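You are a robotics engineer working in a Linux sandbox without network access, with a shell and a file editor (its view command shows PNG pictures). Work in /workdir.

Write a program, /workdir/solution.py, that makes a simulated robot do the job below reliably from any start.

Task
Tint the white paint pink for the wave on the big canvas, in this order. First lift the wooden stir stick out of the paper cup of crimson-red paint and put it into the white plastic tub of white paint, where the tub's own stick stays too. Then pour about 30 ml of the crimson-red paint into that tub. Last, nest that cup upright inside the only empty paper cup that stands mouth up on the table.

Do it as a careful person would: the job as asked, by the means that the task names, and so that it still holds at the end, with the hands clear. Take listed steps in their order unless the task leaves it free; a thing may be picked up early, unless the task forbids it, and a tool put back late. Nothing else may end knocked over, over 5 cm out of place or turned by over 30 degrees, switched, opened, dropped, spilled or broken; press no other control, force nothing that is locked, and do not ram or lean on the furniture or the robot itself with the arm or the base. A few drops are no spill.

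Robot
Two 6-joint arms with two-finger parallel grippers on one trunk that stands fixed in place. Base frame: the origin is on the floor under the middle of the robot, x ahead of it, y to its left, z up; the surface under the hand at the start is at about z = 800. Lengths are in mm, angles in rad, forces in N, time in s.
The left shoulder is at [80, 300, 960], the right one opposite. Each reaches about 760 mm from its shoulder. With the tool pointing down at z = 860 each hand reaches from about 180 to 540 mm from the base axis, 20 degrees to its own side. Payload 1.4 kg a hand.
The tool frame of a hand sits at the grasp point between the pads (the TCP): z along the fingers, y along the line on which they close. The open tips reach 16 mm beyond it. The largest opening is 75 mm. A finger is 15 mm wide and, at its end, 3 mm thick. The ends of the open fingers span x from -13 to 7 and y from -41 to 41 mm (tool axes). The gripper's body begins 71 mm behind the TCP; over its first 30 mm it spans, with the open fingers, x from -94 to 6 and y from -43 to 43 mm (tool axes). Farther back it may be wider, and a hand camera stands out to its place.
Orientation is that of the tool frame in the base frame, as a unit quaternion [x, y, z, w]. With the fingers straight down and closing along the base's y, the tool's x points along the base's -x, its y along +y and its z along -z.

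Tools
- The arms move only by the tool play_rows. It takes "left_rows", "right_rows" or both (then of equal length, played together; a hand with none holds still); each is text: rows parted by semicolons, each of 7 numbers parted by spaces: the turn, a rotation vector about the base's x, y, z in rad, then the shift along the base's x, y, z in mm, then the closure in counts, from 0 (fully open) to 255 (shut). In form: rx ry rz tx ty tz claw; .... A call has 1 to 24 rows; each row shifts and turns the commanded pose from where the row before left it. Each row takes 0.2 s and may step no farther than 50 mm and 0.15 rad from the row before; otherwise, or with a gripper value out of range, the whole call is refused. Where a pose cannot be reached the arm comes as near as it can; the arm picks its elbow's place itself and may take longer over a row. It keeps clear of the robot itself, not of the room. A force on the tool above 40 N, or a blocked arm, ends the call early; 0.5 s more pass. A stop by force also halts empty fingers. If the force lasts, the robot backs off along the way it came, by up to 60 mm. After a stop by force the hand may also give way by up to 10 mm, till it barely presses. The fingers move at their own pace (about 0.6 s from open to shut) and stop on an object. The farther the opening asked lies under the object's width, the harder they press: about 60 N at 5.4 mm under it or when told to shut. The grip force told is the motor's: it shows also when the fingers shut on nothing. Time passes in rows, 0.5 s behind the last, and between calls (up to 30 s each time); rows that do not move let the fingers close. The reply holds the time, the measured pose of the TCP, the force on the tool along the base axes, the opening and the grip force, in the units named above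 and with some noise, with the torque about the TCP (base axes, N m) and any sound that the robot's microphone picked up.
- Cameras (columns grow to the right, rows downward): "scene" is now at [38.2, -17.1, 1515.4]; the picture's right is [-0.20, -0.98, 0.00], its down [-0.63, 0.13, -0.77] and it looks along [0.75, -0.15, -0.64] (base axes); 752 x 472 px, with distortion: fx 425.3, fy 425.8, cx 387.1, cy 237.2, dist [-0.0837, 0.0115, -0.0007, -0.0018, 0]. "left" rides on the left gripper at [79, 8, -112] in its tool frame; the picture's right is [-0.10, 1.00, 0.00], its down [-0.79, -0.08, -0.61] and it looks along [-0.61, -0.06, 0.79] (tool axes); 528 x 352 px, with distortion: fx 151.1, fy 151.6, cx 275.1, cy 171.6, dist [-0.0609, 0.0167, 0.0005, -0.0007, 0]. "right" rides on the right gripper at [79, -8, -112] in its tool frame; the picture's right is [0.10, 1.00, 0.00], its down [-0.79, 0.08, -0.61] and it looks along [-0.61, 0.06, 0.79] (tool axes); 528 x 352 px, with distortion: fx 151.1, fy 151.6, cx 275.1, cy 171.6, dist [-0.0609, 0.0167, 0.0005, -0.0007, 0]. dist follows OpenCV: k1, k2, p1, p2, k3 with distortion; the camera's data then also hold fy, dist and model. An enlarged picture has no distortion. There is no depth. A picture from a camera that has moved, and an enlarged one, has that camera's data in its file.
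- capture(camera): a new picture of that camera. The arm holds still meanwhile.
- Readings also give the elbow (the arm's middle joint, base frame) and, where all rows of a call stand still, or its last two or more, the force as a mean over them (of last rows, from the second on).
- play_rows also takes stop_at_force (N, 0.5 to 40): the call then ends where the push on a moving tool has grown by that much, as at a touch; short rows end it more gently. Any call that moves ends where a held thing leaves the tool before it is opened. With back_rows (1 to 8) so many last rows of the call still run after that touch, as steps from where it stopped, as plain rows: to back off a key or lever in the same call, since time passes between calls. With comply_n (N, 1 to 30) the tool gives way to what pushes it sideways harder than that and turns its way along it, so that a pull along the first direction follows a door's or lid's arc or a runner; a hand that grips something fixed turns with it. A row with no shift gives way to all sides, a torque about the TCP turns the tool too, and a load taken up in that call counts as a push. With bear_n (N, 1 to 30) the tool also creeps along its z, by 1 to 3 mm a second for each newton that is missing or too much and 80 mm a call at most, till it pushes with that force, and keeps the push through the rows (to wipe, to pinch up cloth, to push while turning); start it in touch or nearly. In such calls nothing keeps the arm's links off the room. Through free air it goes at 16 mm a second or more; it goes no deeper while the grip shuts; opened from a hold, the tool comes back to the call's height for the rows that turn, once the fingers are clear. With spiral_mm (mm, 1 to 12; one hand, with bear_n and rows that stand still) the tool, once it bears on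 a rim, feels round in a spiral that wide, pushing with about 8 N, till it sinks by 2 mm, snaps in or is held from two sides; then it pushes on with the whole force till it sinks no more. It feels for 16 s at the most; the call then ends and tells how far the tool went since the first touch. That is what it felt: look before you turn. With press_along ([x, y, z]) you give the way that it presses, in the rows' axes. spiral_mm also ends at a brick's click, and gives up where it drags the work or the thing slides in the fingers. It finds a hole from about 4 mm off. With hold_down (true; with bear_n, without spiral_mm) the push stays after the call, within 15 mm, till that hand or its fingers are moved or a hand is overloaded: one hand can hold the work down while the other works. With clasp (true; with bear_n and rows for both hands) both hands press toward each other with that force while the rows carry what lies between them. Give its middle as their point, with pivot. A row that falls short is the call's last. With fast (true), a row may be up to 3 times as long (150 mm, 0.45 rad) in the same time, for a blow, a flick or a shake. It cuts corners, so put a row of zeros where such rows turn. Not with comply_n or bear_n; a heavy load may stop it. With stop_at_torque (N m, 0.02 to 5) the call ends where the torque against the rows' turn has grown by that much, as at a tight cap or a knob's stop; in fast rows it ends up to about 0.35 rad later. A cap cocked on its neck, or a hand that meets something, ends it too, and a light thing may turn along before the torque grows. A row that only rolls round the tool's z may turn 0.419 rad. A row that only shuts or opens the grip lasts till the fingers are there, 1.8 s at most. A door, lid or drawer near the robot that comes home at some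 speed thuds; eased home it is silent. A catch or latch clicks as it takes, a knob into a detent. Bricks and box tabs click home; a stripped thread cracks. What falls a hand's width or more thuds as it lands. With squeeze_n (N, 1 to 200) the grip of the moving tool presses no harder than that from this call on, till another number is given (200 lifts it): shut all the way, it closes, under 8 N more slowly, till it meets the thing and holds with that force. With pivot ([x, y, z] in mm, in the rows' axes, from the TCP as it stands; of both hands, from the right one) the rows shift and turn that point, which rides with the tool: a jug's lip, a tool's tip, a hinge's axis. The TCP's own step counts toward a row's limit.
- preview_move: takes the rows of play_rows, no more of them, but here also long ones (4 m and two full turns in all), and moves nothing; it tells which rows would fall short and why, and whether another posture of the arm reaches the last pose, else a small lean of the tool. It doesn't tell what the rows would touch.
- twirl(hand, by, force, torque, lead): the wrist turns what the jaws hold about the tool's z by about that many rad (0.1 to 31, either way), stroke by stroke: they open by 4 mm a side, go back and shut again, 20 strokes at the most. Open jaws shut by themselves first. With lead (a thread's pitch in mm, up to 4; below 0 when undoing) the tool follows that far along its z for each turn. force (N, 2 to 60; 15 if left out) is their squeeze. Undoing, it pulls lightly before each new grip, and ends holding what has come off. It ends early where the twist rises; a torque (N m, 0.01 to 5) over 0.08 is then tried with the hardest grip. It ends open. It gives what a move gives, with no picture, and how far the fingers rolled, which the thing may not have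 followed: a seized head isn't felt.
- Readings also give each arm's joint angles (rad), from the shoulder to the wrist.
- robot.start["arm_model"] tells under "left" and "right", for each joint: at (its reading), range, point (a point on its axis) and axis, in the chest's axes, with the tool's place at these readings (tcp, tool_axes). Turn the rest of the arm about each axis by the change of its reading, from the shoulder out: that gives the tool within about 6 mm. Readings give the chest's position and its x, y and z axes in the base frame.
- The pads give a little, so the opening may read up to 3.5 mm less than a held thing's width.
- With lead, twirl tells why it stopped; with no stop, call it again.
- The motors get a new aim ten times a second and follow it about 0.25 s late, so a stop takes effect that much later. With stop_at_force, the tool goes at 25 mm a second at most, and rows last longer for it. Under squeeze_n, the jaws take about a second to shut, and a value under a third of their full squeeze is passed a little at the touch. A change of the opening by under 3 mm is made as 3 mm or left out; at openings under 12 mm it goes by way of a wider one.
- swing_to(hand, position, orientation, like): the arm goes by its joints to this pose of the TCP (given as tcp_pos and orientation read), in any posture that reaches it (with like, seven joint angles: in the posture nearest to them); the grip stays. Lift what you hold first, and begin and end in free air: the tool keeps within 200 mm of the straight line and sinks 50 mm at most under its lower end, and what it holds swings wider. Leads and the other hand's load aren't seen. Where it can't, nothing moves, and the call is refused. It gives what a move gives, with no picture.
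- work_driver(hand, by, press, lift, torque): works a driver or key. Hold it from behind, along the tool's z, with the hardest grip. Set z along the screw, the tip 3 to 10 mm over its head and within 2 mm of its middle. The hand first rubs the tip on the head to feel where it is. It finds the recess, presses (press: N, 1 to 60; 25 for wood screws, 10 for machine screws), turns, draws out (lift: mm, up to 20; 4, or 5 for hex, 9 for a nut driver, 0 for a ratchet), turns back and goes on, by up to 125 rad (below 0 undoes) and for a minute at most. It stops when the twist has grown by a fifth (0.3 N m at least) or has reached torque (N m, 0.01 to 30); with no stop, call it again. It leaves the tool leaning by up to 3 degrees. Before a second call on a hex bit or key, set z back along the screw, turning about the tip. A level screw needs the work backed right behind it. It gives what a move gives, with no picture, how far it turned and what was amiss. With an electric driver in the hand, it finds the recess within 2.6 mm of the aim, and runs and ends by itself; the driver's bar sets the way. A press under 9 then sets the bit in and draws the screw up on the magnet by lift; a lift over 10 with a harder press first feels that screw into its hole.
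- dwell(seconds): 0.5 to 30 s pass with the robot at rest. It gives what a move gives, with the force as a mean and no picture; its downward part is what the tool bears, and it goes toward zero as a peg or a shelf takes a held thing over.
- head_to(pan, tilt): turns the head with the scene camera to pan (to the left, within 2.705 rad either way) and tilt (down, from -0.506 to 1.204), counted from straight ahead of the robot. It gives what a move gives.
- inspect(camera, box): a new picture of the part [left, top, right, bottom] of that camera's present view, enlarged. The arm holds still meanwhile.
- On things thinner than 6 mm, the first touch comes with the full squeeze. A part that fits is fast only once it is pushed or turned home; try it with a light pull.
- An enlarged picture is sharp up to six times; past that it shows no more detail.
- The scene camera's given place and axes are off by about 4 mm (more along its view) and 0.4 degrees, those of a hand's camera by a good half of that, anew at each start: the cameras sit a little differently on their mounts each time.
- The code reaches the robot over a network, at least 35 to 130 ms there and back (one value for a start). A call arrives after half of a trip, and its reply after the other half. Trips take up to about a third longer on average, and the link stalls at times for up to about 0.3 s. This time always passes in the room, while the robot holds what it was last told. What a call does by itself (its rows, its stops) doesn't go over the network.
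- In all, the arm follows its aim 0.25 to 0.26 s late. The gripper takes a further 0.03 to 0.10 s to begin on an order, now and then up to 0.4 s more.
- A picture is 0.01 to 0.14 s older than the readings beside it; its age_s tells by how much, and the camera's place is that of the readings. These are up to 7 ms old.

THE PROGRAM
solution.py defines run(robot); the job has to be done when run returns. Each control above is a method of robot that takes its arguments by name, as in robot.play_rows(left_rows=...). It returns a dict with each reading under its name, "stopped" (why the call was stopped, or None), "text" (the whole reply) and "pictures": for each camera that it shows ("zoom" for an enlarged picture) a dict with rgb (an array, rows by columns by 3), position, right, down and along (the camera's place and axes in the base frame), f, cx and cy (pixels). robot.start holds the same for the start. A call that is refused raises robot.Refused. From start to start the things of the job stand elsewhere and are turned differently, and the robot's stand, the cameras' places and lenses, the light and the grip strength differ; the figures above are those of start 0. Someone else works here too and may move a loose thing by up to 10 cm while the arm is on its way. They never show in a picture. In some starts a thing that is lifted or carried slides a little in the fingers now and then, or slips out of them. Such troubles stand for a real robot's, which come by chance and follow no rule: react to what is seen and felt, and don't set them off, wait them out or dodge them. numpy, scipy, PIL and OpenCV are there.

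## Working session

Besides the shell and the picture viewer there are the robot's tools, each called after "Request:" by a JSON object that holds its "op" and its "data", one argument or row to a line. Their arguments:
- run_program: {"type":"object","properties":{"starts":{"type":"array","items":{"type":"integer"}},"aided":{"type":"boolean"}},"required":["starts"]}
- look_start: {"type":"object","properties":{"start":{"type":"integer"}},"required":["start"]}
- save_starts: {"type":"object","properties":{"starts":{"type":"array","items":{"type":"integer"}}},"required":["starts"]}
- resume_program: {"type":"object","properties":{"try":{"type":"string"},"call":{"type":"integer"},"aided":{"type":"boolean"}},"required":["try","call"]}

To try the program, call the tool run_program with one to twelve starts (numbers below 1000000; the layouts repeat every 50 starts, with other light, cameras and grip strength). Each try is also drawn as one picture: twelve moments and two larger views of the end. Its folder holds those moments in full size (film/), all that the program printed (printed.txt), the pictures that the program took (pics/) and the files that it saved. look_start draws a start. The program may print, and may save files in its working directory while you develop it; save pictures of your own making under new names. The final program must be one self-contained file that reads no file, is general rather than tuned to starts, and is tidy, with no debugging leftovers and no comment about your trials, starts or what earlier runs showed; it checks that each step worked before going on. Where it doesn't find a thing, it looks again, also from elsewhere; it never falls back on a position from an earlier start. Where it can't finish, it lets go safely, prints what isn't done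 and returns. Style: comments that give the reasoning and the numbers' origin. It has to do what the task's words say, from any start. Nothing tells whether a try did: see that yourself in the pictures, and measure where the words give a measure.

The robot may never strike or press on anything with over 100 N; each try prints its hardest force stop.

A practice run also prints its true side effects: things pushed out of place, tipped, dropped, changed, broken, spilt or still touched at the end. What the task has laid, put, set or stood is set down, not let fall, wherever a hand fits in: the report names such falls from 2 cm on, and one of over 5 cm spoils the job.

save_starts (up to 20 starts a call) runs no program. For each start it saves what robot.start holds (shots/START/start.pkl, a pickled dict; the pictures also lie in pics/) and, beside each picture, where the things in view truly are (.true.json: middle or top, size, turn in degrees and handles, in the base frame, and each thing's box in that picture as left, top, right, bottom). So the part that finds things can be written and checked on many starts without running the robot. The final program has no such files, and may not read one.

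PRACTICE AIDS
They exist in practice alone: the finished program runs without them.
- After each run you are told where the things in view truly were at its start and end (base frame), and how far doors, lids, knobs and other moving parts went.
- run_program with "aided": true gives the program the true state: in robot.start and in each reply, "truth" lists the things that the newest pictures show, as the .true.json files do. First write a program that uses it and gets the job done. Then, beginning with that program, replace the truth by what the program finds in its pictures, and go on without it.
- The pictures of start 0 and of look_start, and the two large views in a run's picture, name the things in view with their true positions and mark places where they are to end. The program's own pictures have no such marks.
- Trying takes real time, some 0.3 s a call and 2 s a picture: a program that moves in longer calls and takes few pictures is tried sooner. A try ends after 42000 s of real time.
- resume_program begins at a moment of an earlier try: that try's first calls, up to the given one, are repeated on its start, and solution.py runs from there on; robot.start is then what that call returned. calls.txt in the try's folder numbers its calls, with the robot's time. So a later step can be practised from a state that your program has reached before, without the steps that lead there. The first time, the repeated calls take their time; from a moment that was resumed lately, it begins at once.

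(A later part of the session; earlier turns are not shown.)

```bash
cd /workdir; cat dev/c_space.py dev/d_arm.py
```

```text
# ---------------------------------------------------------------- keeping clear

@lru_cache
def hand_balls(side, opening):
    """The hand as balls (x, y, z, radius) in its tool frame.

    The fingers are three-cornered plates: a straight edge on the camera's side, the other edge
    rising at 37 degrees, 3 mm thick at the tip and 23 mm at the root (side views of the hand).
    """
    balls = []
    for z in np.linspace(14, -68, 9):
        thick, top = 3 + 0.26 * (16 - z), (-3 - 0.75 * (16 - z) if z > -55 else -94)
        for x in np.linspace(5, top + 2, 2 + int((5 - top) / 25)):
            balls += [(x, way * (opening / 2 + y), z, 2) for way in (1, -1) for y in (1.5, thick - 1.5)]
    balls += [(x, y, z, 10) for x in (-4, -44, -84) for y in (-33, -11, 11, 33) for z in (-81, -91)]
    balls += [(-44, 0, z, 30) for z in (-105, -125, -145)] + [(-44, 0, z, 40) for z in (-170, -205, -240)]
    y = 8 if side == "left" else -8
    balls += [(x, y, -122, 7) for x in range(-10, 80, 10)] + [(87, y, -122, 17)]     # stalk and camera
    return np.array(balls, float)


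def to_rod(a, b, points):
    along = np.clip((points - a) @ (b - a) / np.dot(b - a, b - a), 0, 1)
    return np.linalg.norm(points - a - along[..., None] * (b - a), axis=-1) - STICK_W / 2


def to_block(aside, above):
    """Distance to an upright block from how far a point is beside it and over its top."""
    return np.where((aside > 0) & (above > 0), np.hypot(aside, above), np.maximum(aside, above))


def to_pot(points, base, r0, r1, height, hollow):
    h = points[..., 2] - base[2]
    aside = np.linalg.norm(points[..., :2] - base[:2], axis=-1) - (r0 + (r1 - r0) * np.clip(h / height, 0, 1))
    return to_block(np.abs(aside + 4) - 4 if hollow else aside, h - height)


def clearance(obstacles, poses, balls):
    """For each pose, the least gap in mm between the balls carried by it and the obstacles."""
    p, axes = np.array([q[0] for q in poses]), np.array([q[1] for q in poses])
    points = p[:, None] + balls[:, :3] @ axes.transpose(0, 2, 1)
    return (np.min([distance(points) for distance in obstacles], 0) - balls[:, 3]).min(1)


def named(kind):
    return "the tub" if kind == "tub" else "the %s cup" % kind


class Pot:
    """A cup or the tub where the head camera saw it, with the azimuths toward which its sticks lean."""

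    def __init__(self, kind, base):
        self.kind, self.base, self.leans, self.level = kind, base, [], None
        tub = kind == "tub"
        self.height, self.radii = (TUB_H, (47.0, 60.0)) if tub else (CUP_H, (26.0, 37.0))
        self.rest, self.fit = (STICK_IN_TUB, fit_tub) if tub else (STICK_IN_CUP, fit_cup)

    def ball(self):
        """Middle and radius of what a picture of it has to show."""
        return self.base + 0.7 * self.height * UP, self.height

    def share_shown(self, view):
        """How much of its outline that view would show."""
        eye = view["position"]
        outline = tub_outline if self.kind == "tub" else standing_cup_outline(eye, self.base, UP)
        return shows(view, np.concatenate([curve[0] for curve in outline(eye, self.base, UP)])).mean()

    def wall(self, points):
        return to_pot(points, self.base, *self.radii, self.height, self.kind == "tub")

    def sticks(self):
        return [partial(to_rod, *stick_ends(self.base, lean, self.rest)) for lean in self.leans]


class Room:
    """The table as the head camera sees it now. Its frame is the one in which all is planned."""

    def __init__(self, robot, canvas=None):
        self.robot = robot
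        self.view = dict(robot.capture(camera="scene")["pictures"]["scene"])
        self.canvas = canvas or find_canvas(self.view)
        self.pots = []
        for foot in cup_guesses(self.view):
            if to_rectangle(foot, *self.canvas, CANVAS_SIZE) > 0:       # the others bear the canvas
                self.examine(Pot("other", foot))
        tub = Pot("tub", tub_guess(self.view))
        self.examine(tub)
        self.clutter = clutter_map(self.view, tub.base)

    def zoom(self, pot, search=25.0):
        """An enlarged picture of a pot, where its foot is in it, and the share seen of its outline."""
        middle, radius = pot.ball()
        view = enlarge(self.robot, "scene", self.view, middle, radius + search - 25)
        base, _, seen = pot.fit(view, pot.base, search=search, lean=1e-4)
        return view, base, seen

    def confirm(self, pot):
        """Raises a Trouble if the pot shows elsewhere now.

        A hand may hide it, so not to see it is none; a hand's camera misses one that went farther.
        """
        view, base, seen = self.zoom(pot, 55.0)
        if seen > 0.7 and np.linalg.norm(on_table(view, base) - pot.base) > 8:
            raise Trouble(named(pot.kind) + " was moved")

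    def examine(self, pot):
        """Adds a pot. One that is half hidden or stands mouth down stays just a thing to keep off."""
        view, base, seen = self.zoom(pot)
        clear = seen > 0.65 and abs(base[2] - TABLE) < 25
        if clear:
            pot.base, pot.leans = on_table(view, base), stick_leans(view, base, pot.rest)
        if clear and pot.kind == "tub":
            pot.level, pot.wood = tub_level(view, base), wood_area(view, base)
        elif clear and (inner := inner_cup(view, base)) is not None:
            pot.kind, pot.leans = "nested " + content(view, inner), []
            pot.height += NESTED
        elif clear:
            pot.kind, pot.leans = content(view, base), pot.leans[:1]
            pot.level = cup_level(view, base)
        if clear and pot.kind == "other" and not pot.leans:             # a stick would be hardest to see so
            pot.leans = [bearing(view["position"] - base)]
        if (clear or pot.kind != "tub") and all(np.linalg.norm(pot.base - other.base) > 45 for other in self.pots):
            self.pots.append(pot)

    def find(self, kind):
        return next((pot for pot in self.pots if pot.kind == kind), None)

    def fallen_stick(self):
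        """Foot and top of the red stick if it lies on the table, else None."""
        foot, top = lying_stick_guess(self.view)
        view = enlarge(self.robot, "scene", self.view, (foot + top) / 2, 95)
        *ends, seen = fit_lying_stick(view, foot, top, 5.0)
        return on_level(view, project(view, ends), TABLE) if seen > 0.5 else None

    def standing(self, but=None):
        """Distance functions of the canvas, the pots and their sticks."""
        things = [lambda p: to_block(to_rectangle(p, *self.canvas, CANVAS_SIZE), p[..., 2] - CANVAS_TOP)]
        return things + [d for pot in self.pots if pot is not but for d in [pot.wall, *pot.sticks()]]

    def from_clutter(self, points):
        cells = np.round((points - MAP[0, 0])[..., :2] / MAP_STEP).astype(int).clip(0, np.array(MAP.shape[:2]) - 1)
        return self.clutter[cells[..., 0], cells[..., 1]]

    def everything(self, but=None):
        """The same, with the table and what lies on it."""
        return self.standing(but) + [lambda p: p[..., 2] - TABLE,
                                     lambda p: to_block(self.from_clutter(p) - 8, p[..., 2] - CLUTTER_TOP)]


# ---------------------------------------------------------------- moving

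SQUEEZE = 7.5       # N; at half of that a tilted cup swings round in the fingers


class Arm:
    """One arm, moved in poses of the room.

    The motors' readings are some mm and degrees off the truth. `offset` and `twist` hold that
    error as the hand's camera last measured it, and every pose is converted through them.
    """

    def __init__(self, robot, side):
        self.robot, self.side = robot, side
        self.kinematics = Kinematics(robot.start, side)
        self.offset, self.twist = np.zeros(3), np.eye(3)
        self.lead, self.ways = (np.zeros(3), np.zeros(3)), np.zeros(6)
        self.claw, self.opening = 0, 75
        self.take(robot.start)
        self.command = self.aim = self.read
        self.camera = robot.start["pictures"][side]
        self.camera_from = self.read
        self.mount = np.zeros(3)
        self.load = None

    def take(self, reply):
        self.reply = reply
        self.read = (np.array(reply[self.side + "_tcp_pos"], float),
                     Rotation.from_quat(reply[self.side + "_orientation"]).as_matrix())
        self.width = reply[self.side + "_gripper_width"]

    @property
    def pose(self):
        return self.read[0] + self.offset, self.twist @ self.read[1]

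    @property
    def most_lead(self):
        """A miss that outlasts such a lead is no sag, but something in the way."""
        return 20 if self.load else 7

    def as_read(self, pose):
        return pose[0] - self.offset, self.twist.T @ pose[1]

    def slack(self, poses):
        return self.kinematics.slack([self.as_read(p) for p in poses])

    def azimuths(self, point, step=5):
        """The ways in which the fingers may point at a place: the wrist swings 60 degrees each way."""
        return bearing(point - self.kinematics.swivel) + rad(np.arange(-60, 61, step))

    def swing(self, azimuth, point):
        return azimuth - bearing(point - self.kinematics.swivel)

    def raised(self, pose, z):
        """The pose lifted to height z, and drawn toward the shoulder as far as the reach asks."""
        back = heading(bearing(self.kinematics.swivel - pose[0]))
        poses = [shifted(pose, max(z - pose[0][2], 0) * UP + by * back) for by in range(0, 120, 3)]
        slack = self.slack(poses)
        return poses[np.argmax(slack >= min(13, slack.max()))]

    def overhead(self, pose):
        """The pose raised till the hand and what it holds pass over everything on the table."""
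        balls = np.vstack([hand_balls(self.side, 75)] + ([self.load.balls] if self.load else []))
        return self.raised(pose, OVERHEAD - (balls[:, :3] @ pose[1][2] - balls[:, 3]).min())

    def cheapest(self, plans, ways, extra, obstacles, balls):
        """The best of some plans and its cost, or None. Each has a way of equally many poses.

        To its extra cost comes 1 for a gap of 8 mm to the obstacles, and 1 if there is no reach to
        spare; a gap under 2 mm rules it out. Gaps are slow to reckon, so only the ways that can
        still win are tried.
        """
        slack = self.slack([pose for way in ways for pose in way]).reshape(len(ways), -1).min(1)
        least = np.where(slack >= 0, extra + np.exp(-slack.clip(0) / 8), np.inf)
        cost, plan = np.inf, None
        for batch in np.array_split(np.argsort(least), 1 + len(ways) // 20):
            batch = batch[least[batch] < cost]
            if not len(batch):
                break
            gap = clearance(obstacles, [pose for i in batch for pose in ways[i]], balls).reshape(len(batch), -1).min(1)
            costs = least[batch] + np.where(gap > 2, np.exp((8 - gap.clip(0)) / 7), np.inf)
            if costs.min() < cost:
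                cost, plan = costs.min(), plans[batch[costs.argmin()]]
        return cost, plan

    def against_friction(self, pose, before, after):
        """The command for a pose: each joint is led by its dead band, the way it has to go.

        The numbers are 90 % of what a joint lags behind its aim (rad); the shoulder's lag grows with
        the arm's reach. Led by more, a joint would overshoot.
        """
        self.ways = np.where(np.abs(after - before) > 0.001, np.sign(after - before), self.ways)
        reach = np.linalg.norm((pose[0] - self.kinematics.swivel)[:2])
        bands = np.array([3.3, 0.02 * reach, 8.5, 7.0, 5.0, 4.7]) * 1e-3
        plain, led = self.kinematics.place(after), self.kinematics.place(after + self.ways * bands)
        return (pose[0] + led[0] - plain[0] + self.lead[0], turn(self.lead[1]) @ led[1] @ plain[1].T @ pose[1])

    def play(self, commands, **options):
        """Sends poses as rows; a step that is too long for one row (50 mm, 0.15 rad) is split.

        The arm's reach ends 5 mm short of straight. Told to go farther it may jerk and drop, so
        each pose is drawn in till 6.5 mm are left.
        """
        rows, last = [], self.command
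        for (p, axes), stretch in zip(commands, self.kinematics.solve(commands)[1]):
            p = p + 1.05 * max(6.5 - stretch, 0) * heading(bearing(self.kinematics.swivel - p))
            step = np.r_[turn_vector(axes @ last[1].T), p - last[0]]
            parts = 1 + int(max(np.linalg.norm(step[:3]) / 0.148, np.linalg.norm(step[3:]) / 49.5))
            rows += [" ".join("%.5f" % v for v in step / parts) + " %d" % self.claw] * parts
            last = p, axes
        for first in range(0, len(rows), 24):
            self.take(self.robot.play_rows(**{self.side + "_rows": "; ".join(rows[first:first + 24])}, **options))
            if self.reply["stopped"]:
                self.command = self.aim = self.read
                raise Trouble(str(self.reply["stopped"]))
        # At the end of a joint's range, as after a stop, the robot goes on from where the hand is.
        askew = np.linalg.norm(turn_vector(last[1] @ self.read[1].T))
        short = askew > 0.15 or any("out of reach" in key for key in self.reply)
        self.command, self.aim = self.read if short else last, last

    def go(self, *poses, pace=35.0):
        """Through the poses, easing in and out; pace is the longest row in mm (300 mm to 1 rad).

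        Near full stretch the hand strays up or down from its readings, by up to 70 mm, when one
        over the root of the stretch left changes by more than 0.025 a row; there the rows are short.
        """
        knots = [self.read] + [self.as_read(p) for p in poses]
        if self.kinematics.slack(knots[1:]).min() < -15:
            raise Trouble("the %s arm does not reach so far" % self.side)
        path, lengths = knots[:1], []
        for a, b in zip(knots, knots[1:]):
            length = max(np.linalg.norm(b[0] - a[0]), 300 * np.linalg.norm(turn_vector(b[1] @ a[1].T)), 1e-6)
            parts = int(length / 4) + 1
            path += between(a, b, np.arange(1, parts + 1) / parts)
            lengths += [length / parts / pace] * parts
        lengths = np.maximum(lengths, np.abs(np.diff(self.kinematics.solve(path)[1].clip(4) ** -0.5)) / 0.014)
        ends = np.r_[0, np.cumsum(lengths)]
        calls = int(np.ceil(ends[-1] / 17))
        count = int(np.ceil(ends[-1] / calls * 1.33)) + 1
        speeds = np.minimum(1, 4 * np.minimum(np.arange(count) + 0.5, count - 0.5 - np.arange(count)) / count)
        for call in range(calls):
            way = [self.read]
            for s in (call + np.cumsum(speeds) / speeds.sum()) * ends[-1] / calls:
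                i = min(np.searchsorted(ends, s, "right") - 1, len(lengths) - 1)
                way += between(path[i], path[i + 1], [(s - ends[i]) / lengths[i]])
            q = self.kinematics.solve(way)[0]
            self.play([self.against_friction(*step) for step in zip(way[1:], q, q[1:])])

    def make_up(self, goal, height=1.0):
        """Makes up for a miss, mostly the sag under the load, by a lasting lead; gives the miss in mm.

        A miss in height counts by the share `height`. Near full stretch the hand comes to rest up
        to 10 mm high or low by chance, and to chase that would only make it hop.
        """
        goal, most = self.as_read(goal), self.most_lead
        miss, twist = (goal[0] - self.read[0]) * [1, 1, height], turn_vector(goal[1] @ self.read[1].T)
        self.lead = (self.lead[0] + 0.8 * miss).clip(-most, most), (self.lead[1] + 0.8 * twist).clip(-0.05, 0.05)
        return np.linalg.norm(miss)

    def reach(self, *poses, within=3.0, tries=3, height=1.0, pace=12.0):
        """Goes through the poses, and to the last one again till it is there within so many mm (125 to 1 rad)."""
        for _ in range(tries):
            self.go(*poses, pace=pace)
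            poses = poses[-1:]
            off = (poses[0][0] - self.pose[0]) * [1, 1, height], 125 * turn_vector(poses[0][1] @ self.pose[1].T)
            if np.linalg.norm(off, axis=1).max() < within:
                return
            miss = self.make_up(poses[0], height)
        if miss > (7 if tries > 1 and np.abs(self.lead[0]).max() == self.most_lead else 30):
            raise Trouble("the %s arm fell short" % self.side)

    def rest(self, seconds=1.2):
        """After a move the hand sinks through the gears' play for about a second, unseen by the motors."""
        self.take(self.robot.dwell(seconds=seconds))

    def open(self, opening):
        self.load, self.lead = None, (np.zeros(3), np.zeros(3))
        self.claw, self.opening = int(round(255 * (1 - opening / 75))), opening
        self.play([self.aim])

    def travel(self, goal):
        """Up, then across to over the goal, as moves of their own so that no corner is cut."""
        pace, above, goal = 22.0 if self.load else 40.0, self.overhead(self.pose), self.overhead(goal)
        if np.linalg.norm(above[0] - self.pose[0]) > 4:
            self.go(above, pace=pace)
        self.go(goal, pace=pace)
        # Nothing is in the way up here: a wide miss means that a stop has shifted the robot's own aim.
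        if self.make_up(goal) > self.most_lead + 5:
            self.command, self.lead = self.read, (np.zeros(3), np.zeros(3))

    def shut(self):
        """A gentle grip closes slowly, so this waits till the fingers stand."""
        self.claw = 255
        for _ in range(6):
            before = self.width
            self.play([self.aim], squeeze_n=SQUEEZE)
            if abs(self.width - before) < 0.4:
                break

    def grasp(self, kind, foot, axis):
        self.shut()
        load = Load(kind, self.pose, foot, axis)
        if not load.narrowest < self.width < 71:
            raise Trouble("the fingers missed the " + kind)
        self.load = load

    def placed(self, view, pose, read):
        """A view that this hand's camera gave at the reading `read`, for the hand at a true pose."""
        view, moved = dict(view), pose[1] @ read[1].T
        view["position"] = pose[0] + moved @ (view["position"] - read[0]) + pose[1] @ self.mount
        for key in ("right", "down", "along"):
            view[key] = moved @ view[key]
        return view

    def view_from(self, pose, screens=()):
        """How the camera would see from a pose."""
        return dict(self.placed(self.camera, pose, self.camera_from), screens=screens)

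    def look(self, point, radius, screens=()):
        """An enlarged picture of the ball round a point of the room."""
        picture = enlarge(self.robot, self.side, self.view_from(self.pose), point, radius)
        return dict(self.placed(picture, self.pose, self.read), screens=screens)

    def viewpoint(self, pose, pot, screens):
        """Overhead, the pose drawn back till the camera, which looks upward past the fingers, shows the pot well."""
        pose = self.overhead(pose)
        ways = heading(bearing(np.array([pose[1][:, 2], pot.base - self.kinematics.swivel])))
        poses = [shifted(pose, -back * way) for back in range(0, 150, 10) for way in ways]
        worth = [pot.share_shown(self.view_from(p, screens)) - np.linalg.norm(p[0] - pose[0]) / 1000 for p in poses]
        return poses[np.argmax(worth + np.minimum(self.slack(poses) - 5, 0) / 10)]

    def calibrate(self):
        """The camera sits up to 4 mm off its given place; its view of the open fingers tells how."""
        shift, seen = finger_shift(self.look(self.pose[0] - 10 * self.pose[1][:, 2], 48), self.pose)
        if seen > 0.7:
            self.mount = self.mount - shift

    def correct(self, seen, seen_axis, base):
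        """Takes the readings' error from an upright thing that was seen elsewhere than it stands."""
        self.offset = self.offset + misplaced(self.pose[0], seen, seen_axis, base)
        self.twist = turn_onto(seen_axis, UP) @ self.twist


class Load:
    """A stick or cup as it sits in a hand: its foot and its upward axis in the tool frame."""

    def __init__(self, kind, hand, foot, axis):
        self.kind, self.foot, self.axis = kind, hand[1].T @ (foot - hand[0]), hand[1].T @ axis
        self.standing = turn_onto(self.axis, UP)
        self.narrowest = 5 if kind == "stick" else 45       # fingers that are closer hold nothing
        self.by_rim = -self.foot @ self.axis > CUP_H - 3    # a cup that has slid so far falls when tilted
        if kind == "stick":
            points, size = self.foot + np.linspace(3, 120, 14)[:, None] * self.axis, 5.0
        else:
            heights = np.array([[1.0], [25.0], [50.0], [77.0]])
            points, size = ring(self.foot, self.axis, cup_radius(heights), heights, rad(np.arange(0, 360, 24)),
                                np.array([0, 1e3, 0])).reshape(-1, 3), 1.0
        self.balls = np.c_[points, np.full(len(points), size)]

    def place(self, hand):
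        return hand[0] + hand[1] @ self.foot, hand[1] @ self.axis

    def hand(self, foot, azimuth, tilt=np.eye(3)):
        """The hand's pose that has it upright with the jaws closing across azimuth, then tilted about its foot."""
        axes = tilt @ turn(UP * (azimuth + np.pi / 2 - bearing(self.standing[:, 1]))) @ self.standing
        return foot - axes @ self.foot, axes
```

```bash
cd /workdir; cat dev/e_plan.py; cat dev/z_dbg.py dev/z_drop.py; cat runs/061_start25/log.txt | cut -c1-220
```

```text
# ---------------------------------------------------------------- planning

GRIP_HEIGHT = CUP_H - 15.0      # so high that the cup is nearly home when the tips meet the other rim
STICK_GRIP = 22.0               # from the stick's top: the fingers then stay above the tub's rim
STICK_OPENING = 40.0
TABLE_OPENING = 30.0            # for a stick that lies among the tools
REGRASP = 6.0                   # what it is worth to spare the cup a second grasp


def lead_in(goal, share=1.0):
    """Poses on the way to a grasp: well above it for a first look, then along the fingers."""
    back = -share * goal[1][:, 2]
    return [shifted(goal, by * back + up * UP) for by, up in ((65, 95), (48, 38), (40, 0), (18, 0), (0, 0))]


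def plan_stick_grasp(arm, room, cup):
    """A grasp of the stick's edges near its top. A stick met askew turns flat as the fingers shut."""
    foot, top = stick_ends(cup.base, cup.leans[0], cup.rest)
    along, edge = unit(top - foot), heading(cup.leans[0] + np.pi / 2)
    goals, extra = [], []
    for askew in rad(np.arange(-180, 180, 15)):
        closing = turn(askew * along) @ edge
        for angle in rad(np.arange(20, 101, 5)):
            fingers = turn(-angle * closing) @ -along
            if abs(np.sin(askew)) < 0.75 and fingers @ heading(bearing(top - arm.kinematics.swivel)) > 0.3:
                axes = np.column_stack([np.cross(closing, fingers), closing, fingers])
                goals.append((top - STICK_GRIP * along, axes))
                extra.append(6 * np.sin(askew) ** 2 + ((angle - rad(32)) / rad(20)) ** 2)
    things = room.everything(cup) + [cup.wall]
    return arm.cheapest(goals, [lead_in(g) for g in goals], extra, things, hand_balls(arm.side, STICK_OPENING))


def plan_stick_set(arm, room, pot):
    """Six poses that take the stick from over a pot down to its bottom, leaning a little toward the hand.

    Up there the reach is shortest, so the stick may enter with more slant, for a flatter hand. One
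    that is held crosswise, as from the table, leans away from the hand instead.
    """
    ways, extra, top = [], [], pot.height + 12
    crosswise = arm.load.axis[2] > -0.4
    for azimuth, slant, more in product(arm.azimuths(pot.base), rad([12, 20, 26, 32, 38]), rad([0, 14])):
        inward = azimuth + np.pi * crosswise
        way = [arm.load.hand((5 + part * top) * UP, azimuth, tilting(inward + np.pi, slant + part * more))
               for part in np.linspace(1, 0, 6)]
        for ahead, aside in product((-4, 6, 16, 26), (-22, -11, 0, 11, 22)):
            foot = pot.base + ahead * heading(inward) + aside * heading(inward + np.pi / 2)
            ways.append([shifted(pose, foot) for pose in way])
            extra.append((aside / 40) ** 2 + (ahead / 60) ** 2 + 2 * abs(rad(20) - slant) + 2 * more
                         + arm.swing(azimuth, pot.base) ** 2)
    return arm.cheapest(ways, ways, extra, room.standing(), np.vstack([arm.load.balls, hand_balls(arm.side, 30)]))


def on_tips(point, axes):
    """Poses that bring the fingers' lower corner straight down to 5 mm over a point."""
    corner = min((axes @ [x, 0, 16] for x in (-4, 6)), key=lambda corner: corner[2])
    return [(point - corner + up * UP, axes) for up in (90, 45, 20, 5)]


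def plan_stick_pickup(arm, room, foot, top):
    """A grasp of a lying stick's edges: how far from its top, the hand's axes, and whether the hold is fit for the tub.

    It is so only with a steep hand near the top and the foot on the camera's side, as the wrist
    can't turn the hand upside down.
    """
    plans, extra, down = [], [], unit(foot - top)
    for grip, askew, backward, pitch in product(STICK_GRIP + np.array([0, 18, 36]), rad([0, -18, 18]), (0, 1),
                                                rad(np.arange(46, 113, 11))):
        fit = backward and grip == STICK_GRIP and pitch > rad(70)
        plans.append((grip, tool_axes(bearing(down) + askew + backward * np.pi, pitch), fit))
        extra.append(6 * (not fit) + 10 * askew ** 2 + grip / 40)
    ways = [on_tips(top + grip * down, axes) for grip, axes, _ in plans]
    return arm.cheapest(plans, ways, extra, room.everything(), hand_balls(arm.side, TABLE_OPENING))


def plan_stick_turn(arm, room, grip, axes, down):
    """The way to lay a stick down across the arm, where it shows and the fingers reach it straight from above."""
    ways, view = [], dict(room.view, screens=room.standing())
    for x, y, aside in product(range(240, 541, 20), range(-400, 401, 20), rad([-100, -80, 80, 100])):
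        spot = np.array([x, y, TABLE])
        toward = bearing(spot - arm.kinematics.swivel) + aside
        points = spot + np.linspace(-grip, STICK_L - grip, 7)[:, None] * heading(toward)
        if room.from_clutter(points).min() > 35 and shows(view, points).all():
            again = on_tips(spot + (STICK_GRIP - grip) * heading(toward), tool_axes(toward + np.pi, np.pi / 2))
            ways.append(on_tips(spot, turn((toward - bearing(down)) * UP) @ axes) + again)
    balls = hand_balls(arm.side, 75)
    return arm.cheapest([way[:4] for way in ways], ways, 0, room.standing(), balls)[1] if ways else None


def cup_grasp(base, azimuth, pitch, short):
    """A hand that dips by under 21 degrees grips higher, or its camera would meet the table."""
    height = GRIP_HEIGHT + 145 * max(rad(21) - pitch, 0)
    return base + height * UP - short * heading(azimuth), tool_axes(azimuth, pitch)


def grasp_styles(arms, room):
    """For each arm, pitches and depths of a grasp of the cup, rated also by how it could nest it then.

    The flatter the hand and the nearer the cup to its tips, the farther it reaches; but the tips
    have to pass the cup's middle. Also gives the cost of nesting above which a second grasp is
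    the better way.
    """
    styles = [(pitch, short) for pitch in rad([19, 21, 24, 28, 33]) for short in (3, 8)]
    loads = [Load("cup", cup_grasp(0 * UP, 0, *style), 0 * UP, UP) for style in styles]
    onward = np.array([[plan_nest(arm, room, load)[0] for load in loads] for arm in arms])
    most = min(onward.min(), 30) + REGRASP
    by_rim = [(rad(17), 8, most + 4), (rad(15), 8, most + 7)]       # only to fetch a cup from the reach's end
    return {arm: [(pitch, short, min(cost, most) + ((pitch - rad(26)) / rad(25)) ** 2 + short / 12)
                  for (pitch, short), cost in zip(styles, costs)] + by_rim for arm, costs in zip(arms, onward)}, most


def plan_cup_grasp(arm, room, base, styles):
    """The poses that lead to a grasp, and the one that lifts the cup off the table.

    If something stands close behind the hand, it may come down a quarter nearer to the cup. Under
    7 mm of slack, each mm that is missing is one that the tips get less far round the cup.
    """
    ways, extra = [], []
    for (pitch, short, cost), azimuth in product(styles, arm.azimuths(base, 3)):
        goal = cup_grasp(base, azimuth, pitch, short)
        ways += [lead_in(goal, share) + [shifted(goal, 20 * UP)] for share in (1.0, 0.75)]
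        extra += [cost, cost + 8 / short]
    missing = (7 - arm.slack([way[-2] for way in ways])).clip(0)
    things = room.everything(room.find("red"))
    return arm.cheapest(ways, ways, extra + (missing / 4) ** 2, things, hand_balls(arm.side, 75))


def nest_pose(load, base, azimuth, slant, height):
    """The hand's pose that has the cup's foot so high in or over the empty cup.

    A slant, foot first, flattens the hand for a longer reach; the part that is inside stays central.
    """
    ahead = max(CUP_H - height, 0) / 2 * np.tan(slant)
    return load.hand(base + height * UP + ahead * heading(azimuth), azimuth, tilting(azimuth + np.pi, slant))


def nest_way(arm, load, base, azimuth):
    """Two poses over the empty cup, one just inside it and one in its seat; and the last slant.

    Each has the least slant that leaves the arm 11 mm of stretch, as it gets unsteady with less.
    If the reach allows, the hand dips by so many degrees that its camera shows the empty cup and,
    in the end, stays off the table.
    """
    way, slants = [], rad(np.arange(-14, 21))
    for stage, back, dip in ((CUP_H + 32, 25, 16), (CUP_H + 12, 0, 14), (CUP_H - 16, 0, 10), (None, 0, 7)):
        poses = []
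        for slant in slants:
            place, axes = nest_pose(load, -CUP_H * UP, azimuth, slant, CUP_H)
            on_rim = CUP_H + 5 - (place + axes @ [6, 0, 16])[2]
            wedged = (CUP_H * np.tan(abs(slant)) + 1.3) / (2 * CUP_FLARE + np.tan(abs(slant)))
            height = stage or max(on_rim, wedged, NESTED)
            poses.append(nest_pose(load, base - back * heading(azimuth), azimuth, slant, height))
        too_flat = (rad(dip) + np.arcsin([axes[2, 2] for _, axes in poses])).clip(0)
        slack = arm.slack(poses)
        best = np.argmin(np.abs(slants) + 2 * too_flat + 0.02 * (11 - slack).clip(0) + 0.04 * (5 - slack).clip(0))
        way.append(poses[best])
    return way, slants[best]


def plan_nest(arm, room, load):
    empty = room.find("empty")
    if not empty:
        return np.inf, None
    azimuths = arm.azimuths(empty.base)[6:-6:2]
    ways, slants = zip(*(nest_way(arm, load, empty.base, azimuth) for azimuth in azimuths))
    extra = (np.array(slants) / rad(5)) ** 2
    return arm.cheapest(azimuths, ways, extra, room.everything(empty), hand_balls(arm.side, 75))


def plan_set_down(arm, arms, room, near):
    """A bare spot for the held cup, chosen so that one of the arms can take it on from there."""
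    steps = np.arange(-160, 161, 20.0)
    spots = near * [1, 1, 0] + np.stack(np.meshgrid(steps, steps, [TABLE]), -1).reshape(-1, 3)
    gaps = np.min([room.from_clutter(spots) + 12] + [d(spots + 60 * UP) for d in room.standing()], 0)
    (styles, most), options, balls = grasp_styles(arms, room), [], hand_balls(arm.side, 75)

    def standing(spot, azimuth, slant):
        return arm.load.hand(spot + CUP_R0 * np.sin(slant) * UP, azimuth, tilting(azimuth, slant))

    # If the cup sits so in the fingers that the camera would meet the table, it is set on its foot's far edge.
    slants = rad(np.arange(21))
    heights = clearance([lambda p: p[..., 2]], [standing(0, 0, slant) for slant in slants], balls)
    slant = slants[np.argmax(heights >= min(7, heights.max()))]
    for spot, gap in zip(spots[gaps > 52], gaps[gaps > 52]):
        goals = [standing(spot, azimuth, slant) for azimuth in arm.azimuths(spot)]
        ways = [lead_in(g) + [shifted(g, up * UP) for up in (30, 60)] for g in goals]
        cost, goal = arm.cheapest(goals, ways, 0, room.everything(), balls)
        if goal:
            onward = min(plan_cup_grasp(other, room, spot, styles[other])[0] for other in arms)
            cost += 3 * np.exp((52 - gap) / 12) + np.linalg.norm((spot - near)[:2]) / 300
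            options.append((cost + min(onward, most + REGRASP), goal))
    return min(options, key=lambda option: option[0], default=(np.inf, None))


def pour_pose(load, tub, azimuth, toward, margin, tilt):
    """The hand's pose for a tilt, with the cup's lowest point `margin` mm over the tub's rim.

    The lip is a little past the tub's middle, as the last slow drops creep back along the wall.
    """
    turning = tilting(toward, tilt)
    lip, heel = (turning @ (cup_radius(h) * heading(toward) + h * UP) for h in (CUP_H, 0.0))
    place = tub.base + 18 * heading(toward) + (TUB_H + margin + max(lip[2] - heel[2], 0)) * UP
    return load.hand(place - lip, azimuth, turning)


def plan_pour(arm, room, last_tilt):
    """The hand rolls sideways. It dips only a little with that, or the cup would swing in the fingers."""
    tub = room.find("tub")
    plans, extra = [], []
    for azimuth in arm.azimuths(tub.base, 10):
        for aside in rad([-88, -80, -72, 72, 80, 88]):
            for margin in (18, 26, 36, 48):
                plans.append((azimuth, azimuth + aside, margin))
                extra.append(((abs(aside) - rad(80)) / rad(20)) ** 2 + margin / 30 + arm.swing(azimuth, tub.base) ** 2)
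    ways = [[pour_pose(arm.load, tub, *plan, tilt) for tilt in np.linspace(0.4, 1, 5) * last_tilt] for plan in plans]
    balls = np.vstack([arm.load.balls, hand_balls(arm.side, arm.width)])
    return arm.cheapest(plans, ways, extra, room.standing(), balls)


# ---------------------------------------------------------------- paint

def cup_holds(tilt, lip=CUP_H):
    """The ml in a cup tilted so, under the level that meets its lower side at the height `lip`."""
    heights = np.linspace(CUP_FLOOR, lip, 200)
    r = cup_radius(heights) - 0.4
    dry = np.clip((cup_radius(lip) - 0.4 - (lip - heights) / np.tan(max(tilt, 1e-6))) / r, -1, 1)
    return np.mean(r * r * (np.arccos(dry) - dry * np.sqrt(1 - dry * dry))) * (lip - CUP_FLOOR) / 1000


def tilt_leaving(ml):
    """The tilt at which that much paint just stays in the cup."""
    tilts = rad(np.arange(88, 0, -1.0))
    return np.interp(ml, [cup_holds(tilt) for tilt in tilts], tilts)


# ======== development only
import json as _json, traceback as _tb
np.set_printoptions(suppress=True, precision=1, linewidth=200)
_log = open('log.txt', 'w'); _short = []; _T = {}; _n = [0]
def L(*a): print('%3d' % _n[0], *a, file=_log, flush=True)
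def P(*a): L(*a); _short.append(' '.join(str(x) for x in a))
_D = lambda a: np.round(np.degrees(a), 1)
def _ap(g): return '%s az%.0f p%.0f' % (g[0], _D(bearing(g[1][:, 2])), _D(np.arcsin(-g[1][2, 2])))
class _Spy:
    def __init__(s, r): s._r = r; s.start = r.start; s.Refused = r.Refused
    def __getattr__(s, k):
        f = getattr(s._r, k)
        def g(**kw):
            r = f(**kw); _n[0] += 1
            for t in r.get('truth') or []:
                if isinstance(t, dict) and 'centre' in t and 'upturned' not in t['name']:
                    o = _T.get(t['name'])
                    if t['name'] == 'magenta paint cup':
                        _T['cup'] = t
                        if k == 'dwell' and kw['seconds'] > 3: _T['tilt'] = t['tilt']
                    if o and np.linalg.norm(np.subtract(o['centre'], t['centre'])) > 2.5: L('   TRUTH', t['name'], t['centre'], t.get('yaw'), t.get('tilt'), t.get('foot_top_z'))
                    if not o or np.linalg.norm(np.subtract(o['centre'], t['centre'])) > 2.5: _T[t['name']] = t
            if r.get('stopped'): P('STOPPED', r['stopped'])
            x = [q for q in r if q not in s.start and 'joints allow' not in q and q != 'truth' and 'mean' not in q and 'times' not in q and q != 'taken']
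            if x: L('   NOTE', {k: str(r[k])[:150] for k in x})
            return r
        return g
def _wrap(cls, name, after):
    f = getattr(cls, name)
    def g(s, *a, **k):
        r = f(s, *a, **k); after(r, s, *a, **k); return r
    setattr(cls, name, g)
_wrap(Arm, 'reach', lambda r, s, *p, **k: L('reach', s.side[0], _ap(p[-1]), 'miss', s.pose[0] - p[-1][0], 'tw', _D(turn_vector(s.pose[1] @ p[-1][1].T)), 'lead', s.lead[0], 'slack %.0f' % s.slack([s.pose])[0]))
_wrap(Arm, 'correct', lambda r, s, seen, ax, base: L('  sight', seen - base, 'ax', _D(ax[:2]), 'off', s.offset, 'twist', _D(turn_vector(s.twist)), 'tcp-base', s.pose[0] - base))
_wrap(Arm, 'calibrate', lambda r, s: L('mount', s.mount))
_wrap(Arm, 'shut', lambda r, s: (L if s.load else P)('shut', s.side[0], s.width, _ap(s.pose)))
_wrap(Job, 'check_load', lambda r, s, a: L('  load', a.load.kind, a.load.foot, _D(np.arcsin(a.load.axis[1:])), 'w', a.width))
_wrap(Job, 'survey', lambda r, s, *k: L('survey', [(p.kind, p.base[:2].round().tolist(), _D(p.leans).tolist(), p.level and round(float(p.level), 1), int(getattr(p, 'wood', 0))) for p in s.room.pots]))
_G = []
_cr = crease
def crease(*a):
    r = _cr(*a); _G.append(r); return r
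_m = Job.meter
def _meter(s, *a):
    _G.clear(); r = _m(s, *a); P('meter: paint %.0f poured %.0f tilt %.1f (nom %.1f) true %s' % (s.paint, s.poured, _D(r), _D(a[-1]) - 6, _T.get('cup', {}).get('tilt')), *[g and int(round((g - np.median([x for x in _G if x][:3])) * ML_PER_MM / RUNNING_HIGH)) for g in _G]); return r
Job.meter = _meter
_wrap(Job, 'pour', lambda r, s: P('poured %.1f' % s.poured))
_J = open('joints.txt', 'w'); _pl = Arm.play
def _play(s, cmds, **o):
    before = s.kinematics.solve([s.read])[0][0]; cb = s.kinematics.solve([s.command])[0][0]
    _pl(s, cmds, **o)
    q, st = s.kinematics.solve([cmds[-1], s.read])
    print(_json.dumps(dict(n=_n[0], side=s.side, load=s.load and s.load.kind, rows=len(cmds), before=before.tolist(), cb=cb.tolist(), cmd=q[0].tolist(), read=q[1].tolist(), stretch=st.tolist(), ways=s.ways.tolist(), lead=np.r_[s.lead].tolist(), cp=cmds[-1][0].tolist(), rp=s.read[0].tolist(), goal=_T.get('goal'), j=s.reply[s.side + '_joint angles'], short=s.command is s.read)), file=_J, flush=True)
Arm.play = _play
_af = Arm.against_friction
def _against(s, pose, b, a): _T['goal'] = [pose[0].tolist(), a.tolist()]; return _af(s, pose, b, a)
Arm.against_friction = _against
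_rel = Arm.open
def _release(s, o):
    if s.load: f, a = s.load.place(s.pose); P('release', s.load.kind, f, 'tilt', _D(np.arccos(a[2])))
    if s.load and _T.get('cup') and s.load.kind == 'cup': P('  true', _T['cup']['centre'], _T['cup']['tilt'], _T['cup']['foot_top_z'])
    _rel(s, o)
Arm.open = _release
for _name in ('fit_round', 'fit_stick'):
    def _mk(f, name):
        def g(*a, **k):
            r = f(*a, **k)
            if r[2] < 0.8 and 'screens' in a[0]: L('   weak', name, round(r[2], 2))
            return r
        return g
    globals()[_name] = _mk(globals()[_name], _name)
_ti = Trouble.__init__
def _tinit(s, *a): P('TROUBLE', _n[0], *a); _ti(s, *a)
Trouble.__init__ = _tinit
_at = Job.attempt
def _attempt(s, step, *a):
    def g():
        try: step()
        except Trouble: raise
        except Exception: P('BUG', _tb.format_exc()[-400:]); raise
    return _at(s, g, *a)
Job.attempt = _attempt
_Job = Job.__init__
def _jinit(s, r): _Job(s, r); _T['job'] = s
Job.__init__ = _jinit
_run = run
def run(robot):
    try: _run(_Spy(robot))
    except Exception: L(_tb.format_exc()); P(_tb.format_exc()[-300:])
    import resource; P('peak MB', resource.getrusage(resource.RUSAGE_SELF).ru_maxrss // 1024, 'limit', resource.getrlimit(resource.RLIMIT_AS), resource.getrlimit(resource.RLIMIT_CPU))
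    print('\n'.join(_short))

# lets the stick go once, after the lift
_ts = Job.take_stick
def _take(s):
    _ts(s)
    if not _T.get('dropped'):
        _T['dropped'] = 1; arm = s.holder
        r = np.random.default_rng(int(abs(s.robot.start['left_tcp_pos'][0]) * 10))
        arm.go(shifted(arm.pose, r.uniform(45, 75) * heading(rad(r.uniform(130, 200)))), pace=20)
        arm.open(40); arm.rest(1.0); raise Trouble('dropped on purpose')
Job.take_stick = _take
_wrap(Room, 'fallen_stick', lambda r, s: P('fallen', r if r is None else r.round().tolist(), _T.get('magenta stir stick', {}).get('centre'), _T.get('magenta stir stick', {}).get('foot_top_z')))
_fl = fit_lying_stick
def fit_lying_stick(v, f, t, p):
    r = _fl(v, f, t, p); L('   lying', r[0], r[1], round(r[2], 2), 'from', f, t); return r
Job.pour = Job.nest = lambda s: None
  3 mount [ 2.1 -2.  -0.9]
  6 mount [ 1.2 -0.3  5.2]
 14 survey [('other', [677.0, -19.0], [186.0], 39.7, 0), ('other', [803.0, -40.0], [166.0], 40.9, 0), ('empty', [661.0, 77.0], [], 20.6, 0), ('red', [591.0, -76.0], [152.0], 43.3, 0), ('other', [906.0, -68.0], [152.0], 4
 19   sight [ -1.8 -11.6   5.9] ax [0.3 1.3] off [ 0.7  6.5 -4.8] twist [ 1.3 -0.3  0. ] tcp-base [-133.1   76.2  227.8]
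 20 reach l [507.  -31.4 968.7] az-28 p25 miss [-0.4 -0.6 -0.5] tw [ 0.1 -0.3  0.4] lead [1.  0.4 0. ] slack 142
 22   sight [ 4.   5.1 -0.3] ax [-0.1  0.1] off [-2.9  1.3 -4.2] twist [ 1.3 -0.1 -0. ] tcp-base [-87.8  39.  168.7]
 24 reach l [533.6 -38.4 916.4] az-28 p25 miss [ 0.2 -0.3  0.2] tw [ 0.2 -0.4  0.1] lead [1.  0.4 0. ] slack 137
 26   sight [-0.6  2.4  0.7] ax [-0.5  0. ] off [-1.4 -1.2 -4.5] twist [ 1.4  0.3 -0. ] tcp-base [-55.3  34.9 116.5]
 28 reach l [549.5 -46.9 908. ] az-28 p25 miss [ 1.  -1.   2.5] tw [-0.2 -0.8  0.3] lead [1.  0.4 0. ] slack 126
 30   sight [1.1 1.2 0.3] ax [-0.3  0. ] off [-1.9 -2.4 -4.5] twist [ 1.4  0.6 -0. ] tcp-base [-40.8  27.  110.7]
 33 reach l [549.9 -47.2 908.1] az-28 p25 miss [ 0.1  0.3 -1. ] tw [0.4 0.1 0. ] lead [1.9 0.7 2.2] slack 125
 34    TRUTH magenta stir stick [577.0, -59.0, 869.0] 154.0 55 [807.0, 931.0]
 34    TRUTH magenta paint cup [597.0, -67.0, 839.0] 105.0 0 [800.0, 878.0]
 35 shut l 14.2 [551.6 -47.6 911.3] az-28 p25
 36    TRUTH magenta stir stick [554.0, -40.0, 963.0] 154.0 54 [902.0, 1025.0]
 37    TRUTH magenta stir stick [486.0, -41.0, 964.0] 155.0 54 [902.0, 1025.0]
 37 release stick [519.6 -76.4 899.7] tilt 37.0
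 38    TRUTH magenta stir stick [461.0, -15.0, 810.0] 147.0 172 [800.0, 821.0]
 38    NOTE {'heard': 'thud'}
 39 TROUBLE 39 dropped on purpose
 49 survey [('other', [803.0, -40.0], [166.0], 40.9, 0), ('other', [677.0, -19.0], [184.0], 39.1, 0), ('empty', [661.0, 77.0], [], 20.7, 0), ('red', [595.0, -70.0], [], 42.8, 0), ('other', [906.0, -68.0], [152.0], 46.9, 
 50    lying [525.2 -58.5 795.8] [400.3  23.4 809.6] 0.97 from [522.7 -59.1 800. ] [401.3  29.1 800. ]
 50 fallen [[522.0, -58.0, 800.0], [405.0, 24.0, 800.0]] [461.0, -15.0, 810.0] [800.0, 821.0]
 54    weak fit_round 0.26
 54    weak fit_round 0.2
 54    weak fit_round 0.16
 56 reach l [452.5  -9.3 907.1] az-35 p68 miss [ 0.9  0.7 -1.9] tw [0.2 0.  0.1] lead [1.3 0.5 3. ] slack 51
 58    weak fit_round 0.25
 58    weak fit_round 0.27
 58    weak fit_round 0.3
 60 reach l [452.5  -9.3 862.1] az-35 p68 miss [-0.7  0.6 -1.9] tw [-0.  -0.2  0. ] lead [ 0.1  0.5 -0.3] slack 69
 61 reach l [452.5  -9.3 862.1] az-35 p68 miss [-0.   0.5  0.4] tw [-0.2  0.  -0.1] lead [ 0.1  0.5 -0.3] slack 68
 63    lying [513.1 -58.7 801. ] [392.   25.9 827.1] 0.96 from [522.3 -58.2 800. ] [405.3  23.7 800. ]
 65 reach l [438.5  -6.5 854.1] az-35 p68 miss [-0.6  0.2 -1.2] tw [ 0.  -0.   0.1] lead [ 0.6 -0.3  2.6] slack 83
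 67    lying [511.1 -61.2 800.8] [389.8  23.6 825.3] 0.97 from [513.1 -58.7 801. ] [392.   25.9 827.1]
 70 reach l [436.3  -9.  852.9] az-35 p68 miss [ 3.8 -4.1  3.5] tw [-1.  -1.1  0.1] lead [-1.3  2.2 -0. ] slack 82
 73 shut l 14.5 [433.   -6.6 825.9] az-34 p69
 74    TRUTH magenta stir stick [461.0, -17.0, 905.0] 147.0 173 [894.0, 915.0]
 75    TRUTH magenta stir stick [459.0, -14.0, 955.0] 147.0 171 [942.0, 968.0]
 76    TRUTH magenta stir stick [372.0, 19.0, 950.0] 103.0 168 [933.0, 966.0]
 77    TRUTH magenta stir stick [288.0, 68.0, 948.0] 58.0 165 [927.0, 969.0]
 78    TRUTH magenta stir stick [290.0, 66.0, 819.0] 58.0 166 [800.0, 839.0]
 79 reach l [300.2  80.4 837.1] az-122 p68 miss [-0.9  1.2 -0.9] tw [ 0.2  0.1 -0. ] lead [ 0.7 -0.3 -0.3] slack 118
 80    TRUTH magenta stir stick [291.0, 66.0, 802.0] 58.0 179 [800.0, 804.0]
 80 release stick [248.5   0.1 790.3] tilt 81.1
 92 survey [('other', [802.0, -40.0], [166.0], 40.8, 0), ('other', [677.0, -19.0], [184.0], 39.1, 0), ('empty', [661.0, 77.0], [], 22.1, 0), ('red', [595.0, -70.0], [], 42.8, 0), ('other', [906.0, -68.0], [152.0], 46.9, 
 93    lying [242.2   0.2 823.6] [323.6 125.6 811. ] 1.0 from [253.5   1.  800. ] [328.5 131.  800. ]
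 93 fallen [[249.0, 0.0, 800.0], [328.0, 128.0, 800.0]] [291.0, 66.0, 802.0] [800.0, 804.0]
 97   sight [ -4.  -10.8   3.4] ax [0.8 2.6] off [-0.1  1.3 -7.3] twist [ 4.  -0.2  0. ] tcp-base [-482.6  154.4  156.5]
 98 reach l [317.7 110.8 906.3] az-122 p68 miss [-1.6 -0.2 -0.9] tw [ 0.2  0.2 -0. ] lead [-0.1  0.4 -1. ] slack 99
100   sight [ 2.3  3.1 -0.5] ax [-0.2  0. ] off [-1.9 -1.9 -5.4] twist [4.  0.1 0. ] tcp-base [-347.    30.4  106.4]
101    TRUTH magenta stir stick [278.0, 21.0, 801.0] 58.0 180 [800.0, 802.0]
101 reach l [317.7 110.8 861.3] az-122 p68 miss [-0.6 -0.3 -0.1] tw [ 0.1  0.6 -0. ] lead [-0.1  0.4 -1. ] slack 132
102    TRUTH magenta stir stick [272.0, -2.0, 801.0] 58.0 180 [800.0, 802.0]
102 reach l [317.7 110.8 861.3] az-122 p68 miss [-1.1 -0.1 -0.6] tw [0.1 0.5 0. ] lead [-0.1  0.4 -1. ] slack 133
104    weak fit_stick 0.05
104    lying [241.8   4.7 800.4] [323.  130.9 800.3] 0.05 from [249.3   0.2 800. ] [328.1 127.5 800. ]
104 TROUBLE 104 the fallen stick does not show
116 survey [('other', [803.0, -40.0], [166.0], 40.9, 0), ('other', [677.0, -19.0], [184.0], 39.1, 0), ('empty', [661.0, 77.0], [], 20.6, 0), ('red', [595.0, -70.0], [], 42.8, 0), ('other', [906.0, -68.0], [152.0], 46.9, 
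117    lying [222.9 -65.5 826.3] [305.1  58.8 809.8] 1.0 from [232.5 -71.  800. ] [307.5  59.  800. ]
117 fallen [[230.0, -68.0, 800.0], [309.0, 60.0, 800.0]] [272.0, -2.0, 801.0] [800.0, 802.0]
121    weak fit_round 0.3
121   sight [-5.7 -6.3 -3.1] ax [0.8 0.1] off [ 1.5  4.2 -9.5] twist [ 4.1 -0.8  0. ] tcp-base [-499.2   88.9  155.5]
122 reach l [298.6  42.9 906.3] az-122 p68 miss [-1.1 -0.2 -0.5] tw [ 0.1 -0.  -0. ] lead [-1.1  0.4 -1.4] slack 107
124   sight [ 0.1  0.1 -1.2] ax [0.  0.2] off [ 1.2  3.7 -8.3] twist [ 4.3 -0.8  0. ] tcp-base [-379.7   61.3  106.9]
125 reach l [298.6  42.9 861.3] az-122 p68 miss [-1.1 -0.2 -0.4] tw [0.4 0.2 0. ] lead [-1.1  0.4 -1.4] slack 107
126 reach l [298.6  42.9 861.3] az-122 p68 miss [-1.1 -0.2 -0.4] tw [0.4 0.2 0. ] lead [-1.1  0.4 -1.4] slack 107
128    lying [231.6 -67.1 796. ] [310.6  60.1 805.1] 1.0 from [230.1 -68.1 800. ] [308.9  59.6 800. ]
129 reach l [300.2  43.4 840.1] az-122 p68 miss [-1.9 -0.4 -0.5] tw [0.4 0.2 0. ] lead [-1.1  0.4 -1.4] slack 107
131    lying [232.4 -66.9 796.1] [311.2  60.5 803.5] 1.0 from [231.6 -67.1 796. ] [310.6  60.1 805.1]
132 reach l [300.8  43.8 838.8] az-122 p68 miss [-1.6 -1.1 -0.1] tw [0.3 0.2 0.1] lead [-1.1  0.4 -1.4] slack 108
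135 shut l 14.2 [299.   42.6 816.6] az-121 p68
136    TRUTH magenta stir stick [271.0, -2.0, 890.0] 59.0 180 [889.0, 891.0]
137    weak fit_stick 0.68
137    weak fit_stick 0.58
137   load stick [112.   -2.9  66.9] [  0.7 -23.1] w 14.2
138    TRUTH magenta stir stick [270.0, -2.0, 948.0] 59.0 179 [946.0, 949.0]
139    TRUTH magenta stir stick [305.0, -12.0, 979.0] 19.0 136 [932.0, 1025.0]
140    TRUTH magenta stir stick [373.0, -39.0, 1018.0] -48.0 97 [943.0, 1093.0]
143    weak fit_round 0.65
143   sight [ 1.3 13.9 -6.5] ax [-0.2 -2.4] off [ 1.1  1.4 -6. ] twist [ 1.9 -0.6  0. ] tcp-base [-37.3 109.6 273.4]
144    weak fit_stick 0.67
144   load stick [107.3  -1.4  74.6] [  0.2 -26.3] w 14.3
145    TRUTH magenta stir stick [377.0, -134.0, 1017.0] 126.0 77 [943.0, 1090.0]
146    TRUTH magenta stir stick [377.0, -134.0, 997.0] 126.0 77 [924.0, 1071.0]
146 reach l [ 359.8 -111.6 1047.4] az-52 p14 miss [-0.9 -0.5 -0.5] tw [0.1 0.2 0. ] lead [0.5 1.4 1.3] slack 189
147    TRUTH magenta stir stick [376.0, -134.0, 950.0] 126.0 77 [877.0, 1024.0]
147 reach l [ 359.8 -111.6  999.4] az-52 p14 miss [-0.3  0.  -0.1] tw [ 0.2  0.1 -0.2] lead [0.5 1.4 1.3] slack 184
149   sight [5.5 1.1 1.1] ax [-0.1 -0.4] off [-4.1  1.7 -7.2] twist [ 1.5 -0.5  0. ] tcp-base [-53.   26.3 198. ]
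150    TRUTH magenta stir stick [381.0, -134.0, 880.0] 126.0 77 [807.0, 954.0]
150 reach l [ 359.8 -111.6  927.4] az-52 p14 miss [-1.  -0.4  0.2] tw [-0.4  0.2 -0.3] lead [0.5 1.4 1.3] slack 150
150 release stick [ 386.  -149.5  805.3] tilt 12.2
151    TRUTH magenta stir stick [381.0, -129.0, 868.0] 120.0 62 [803.0, 934.0]
152    TRUTH magenta stir stick [389.0, -135.0, 864.0] 123.0 54 [803.0, 925.0]
161 survey [('other', [803.0, -40.0], [166.0], 40.9, 0), ('other', [677.0, -19.0], [184.0], 39.1, 0), ('empty', [661.0, 77.0], [], 20.9, 0), ('red', [595.0, -70.0], [], 42.8, 0), ('other', [906.0, -68.0], [152.0], 46.9, 
161 peak MB 212 limit (-1, -1) (-1, -1)
```

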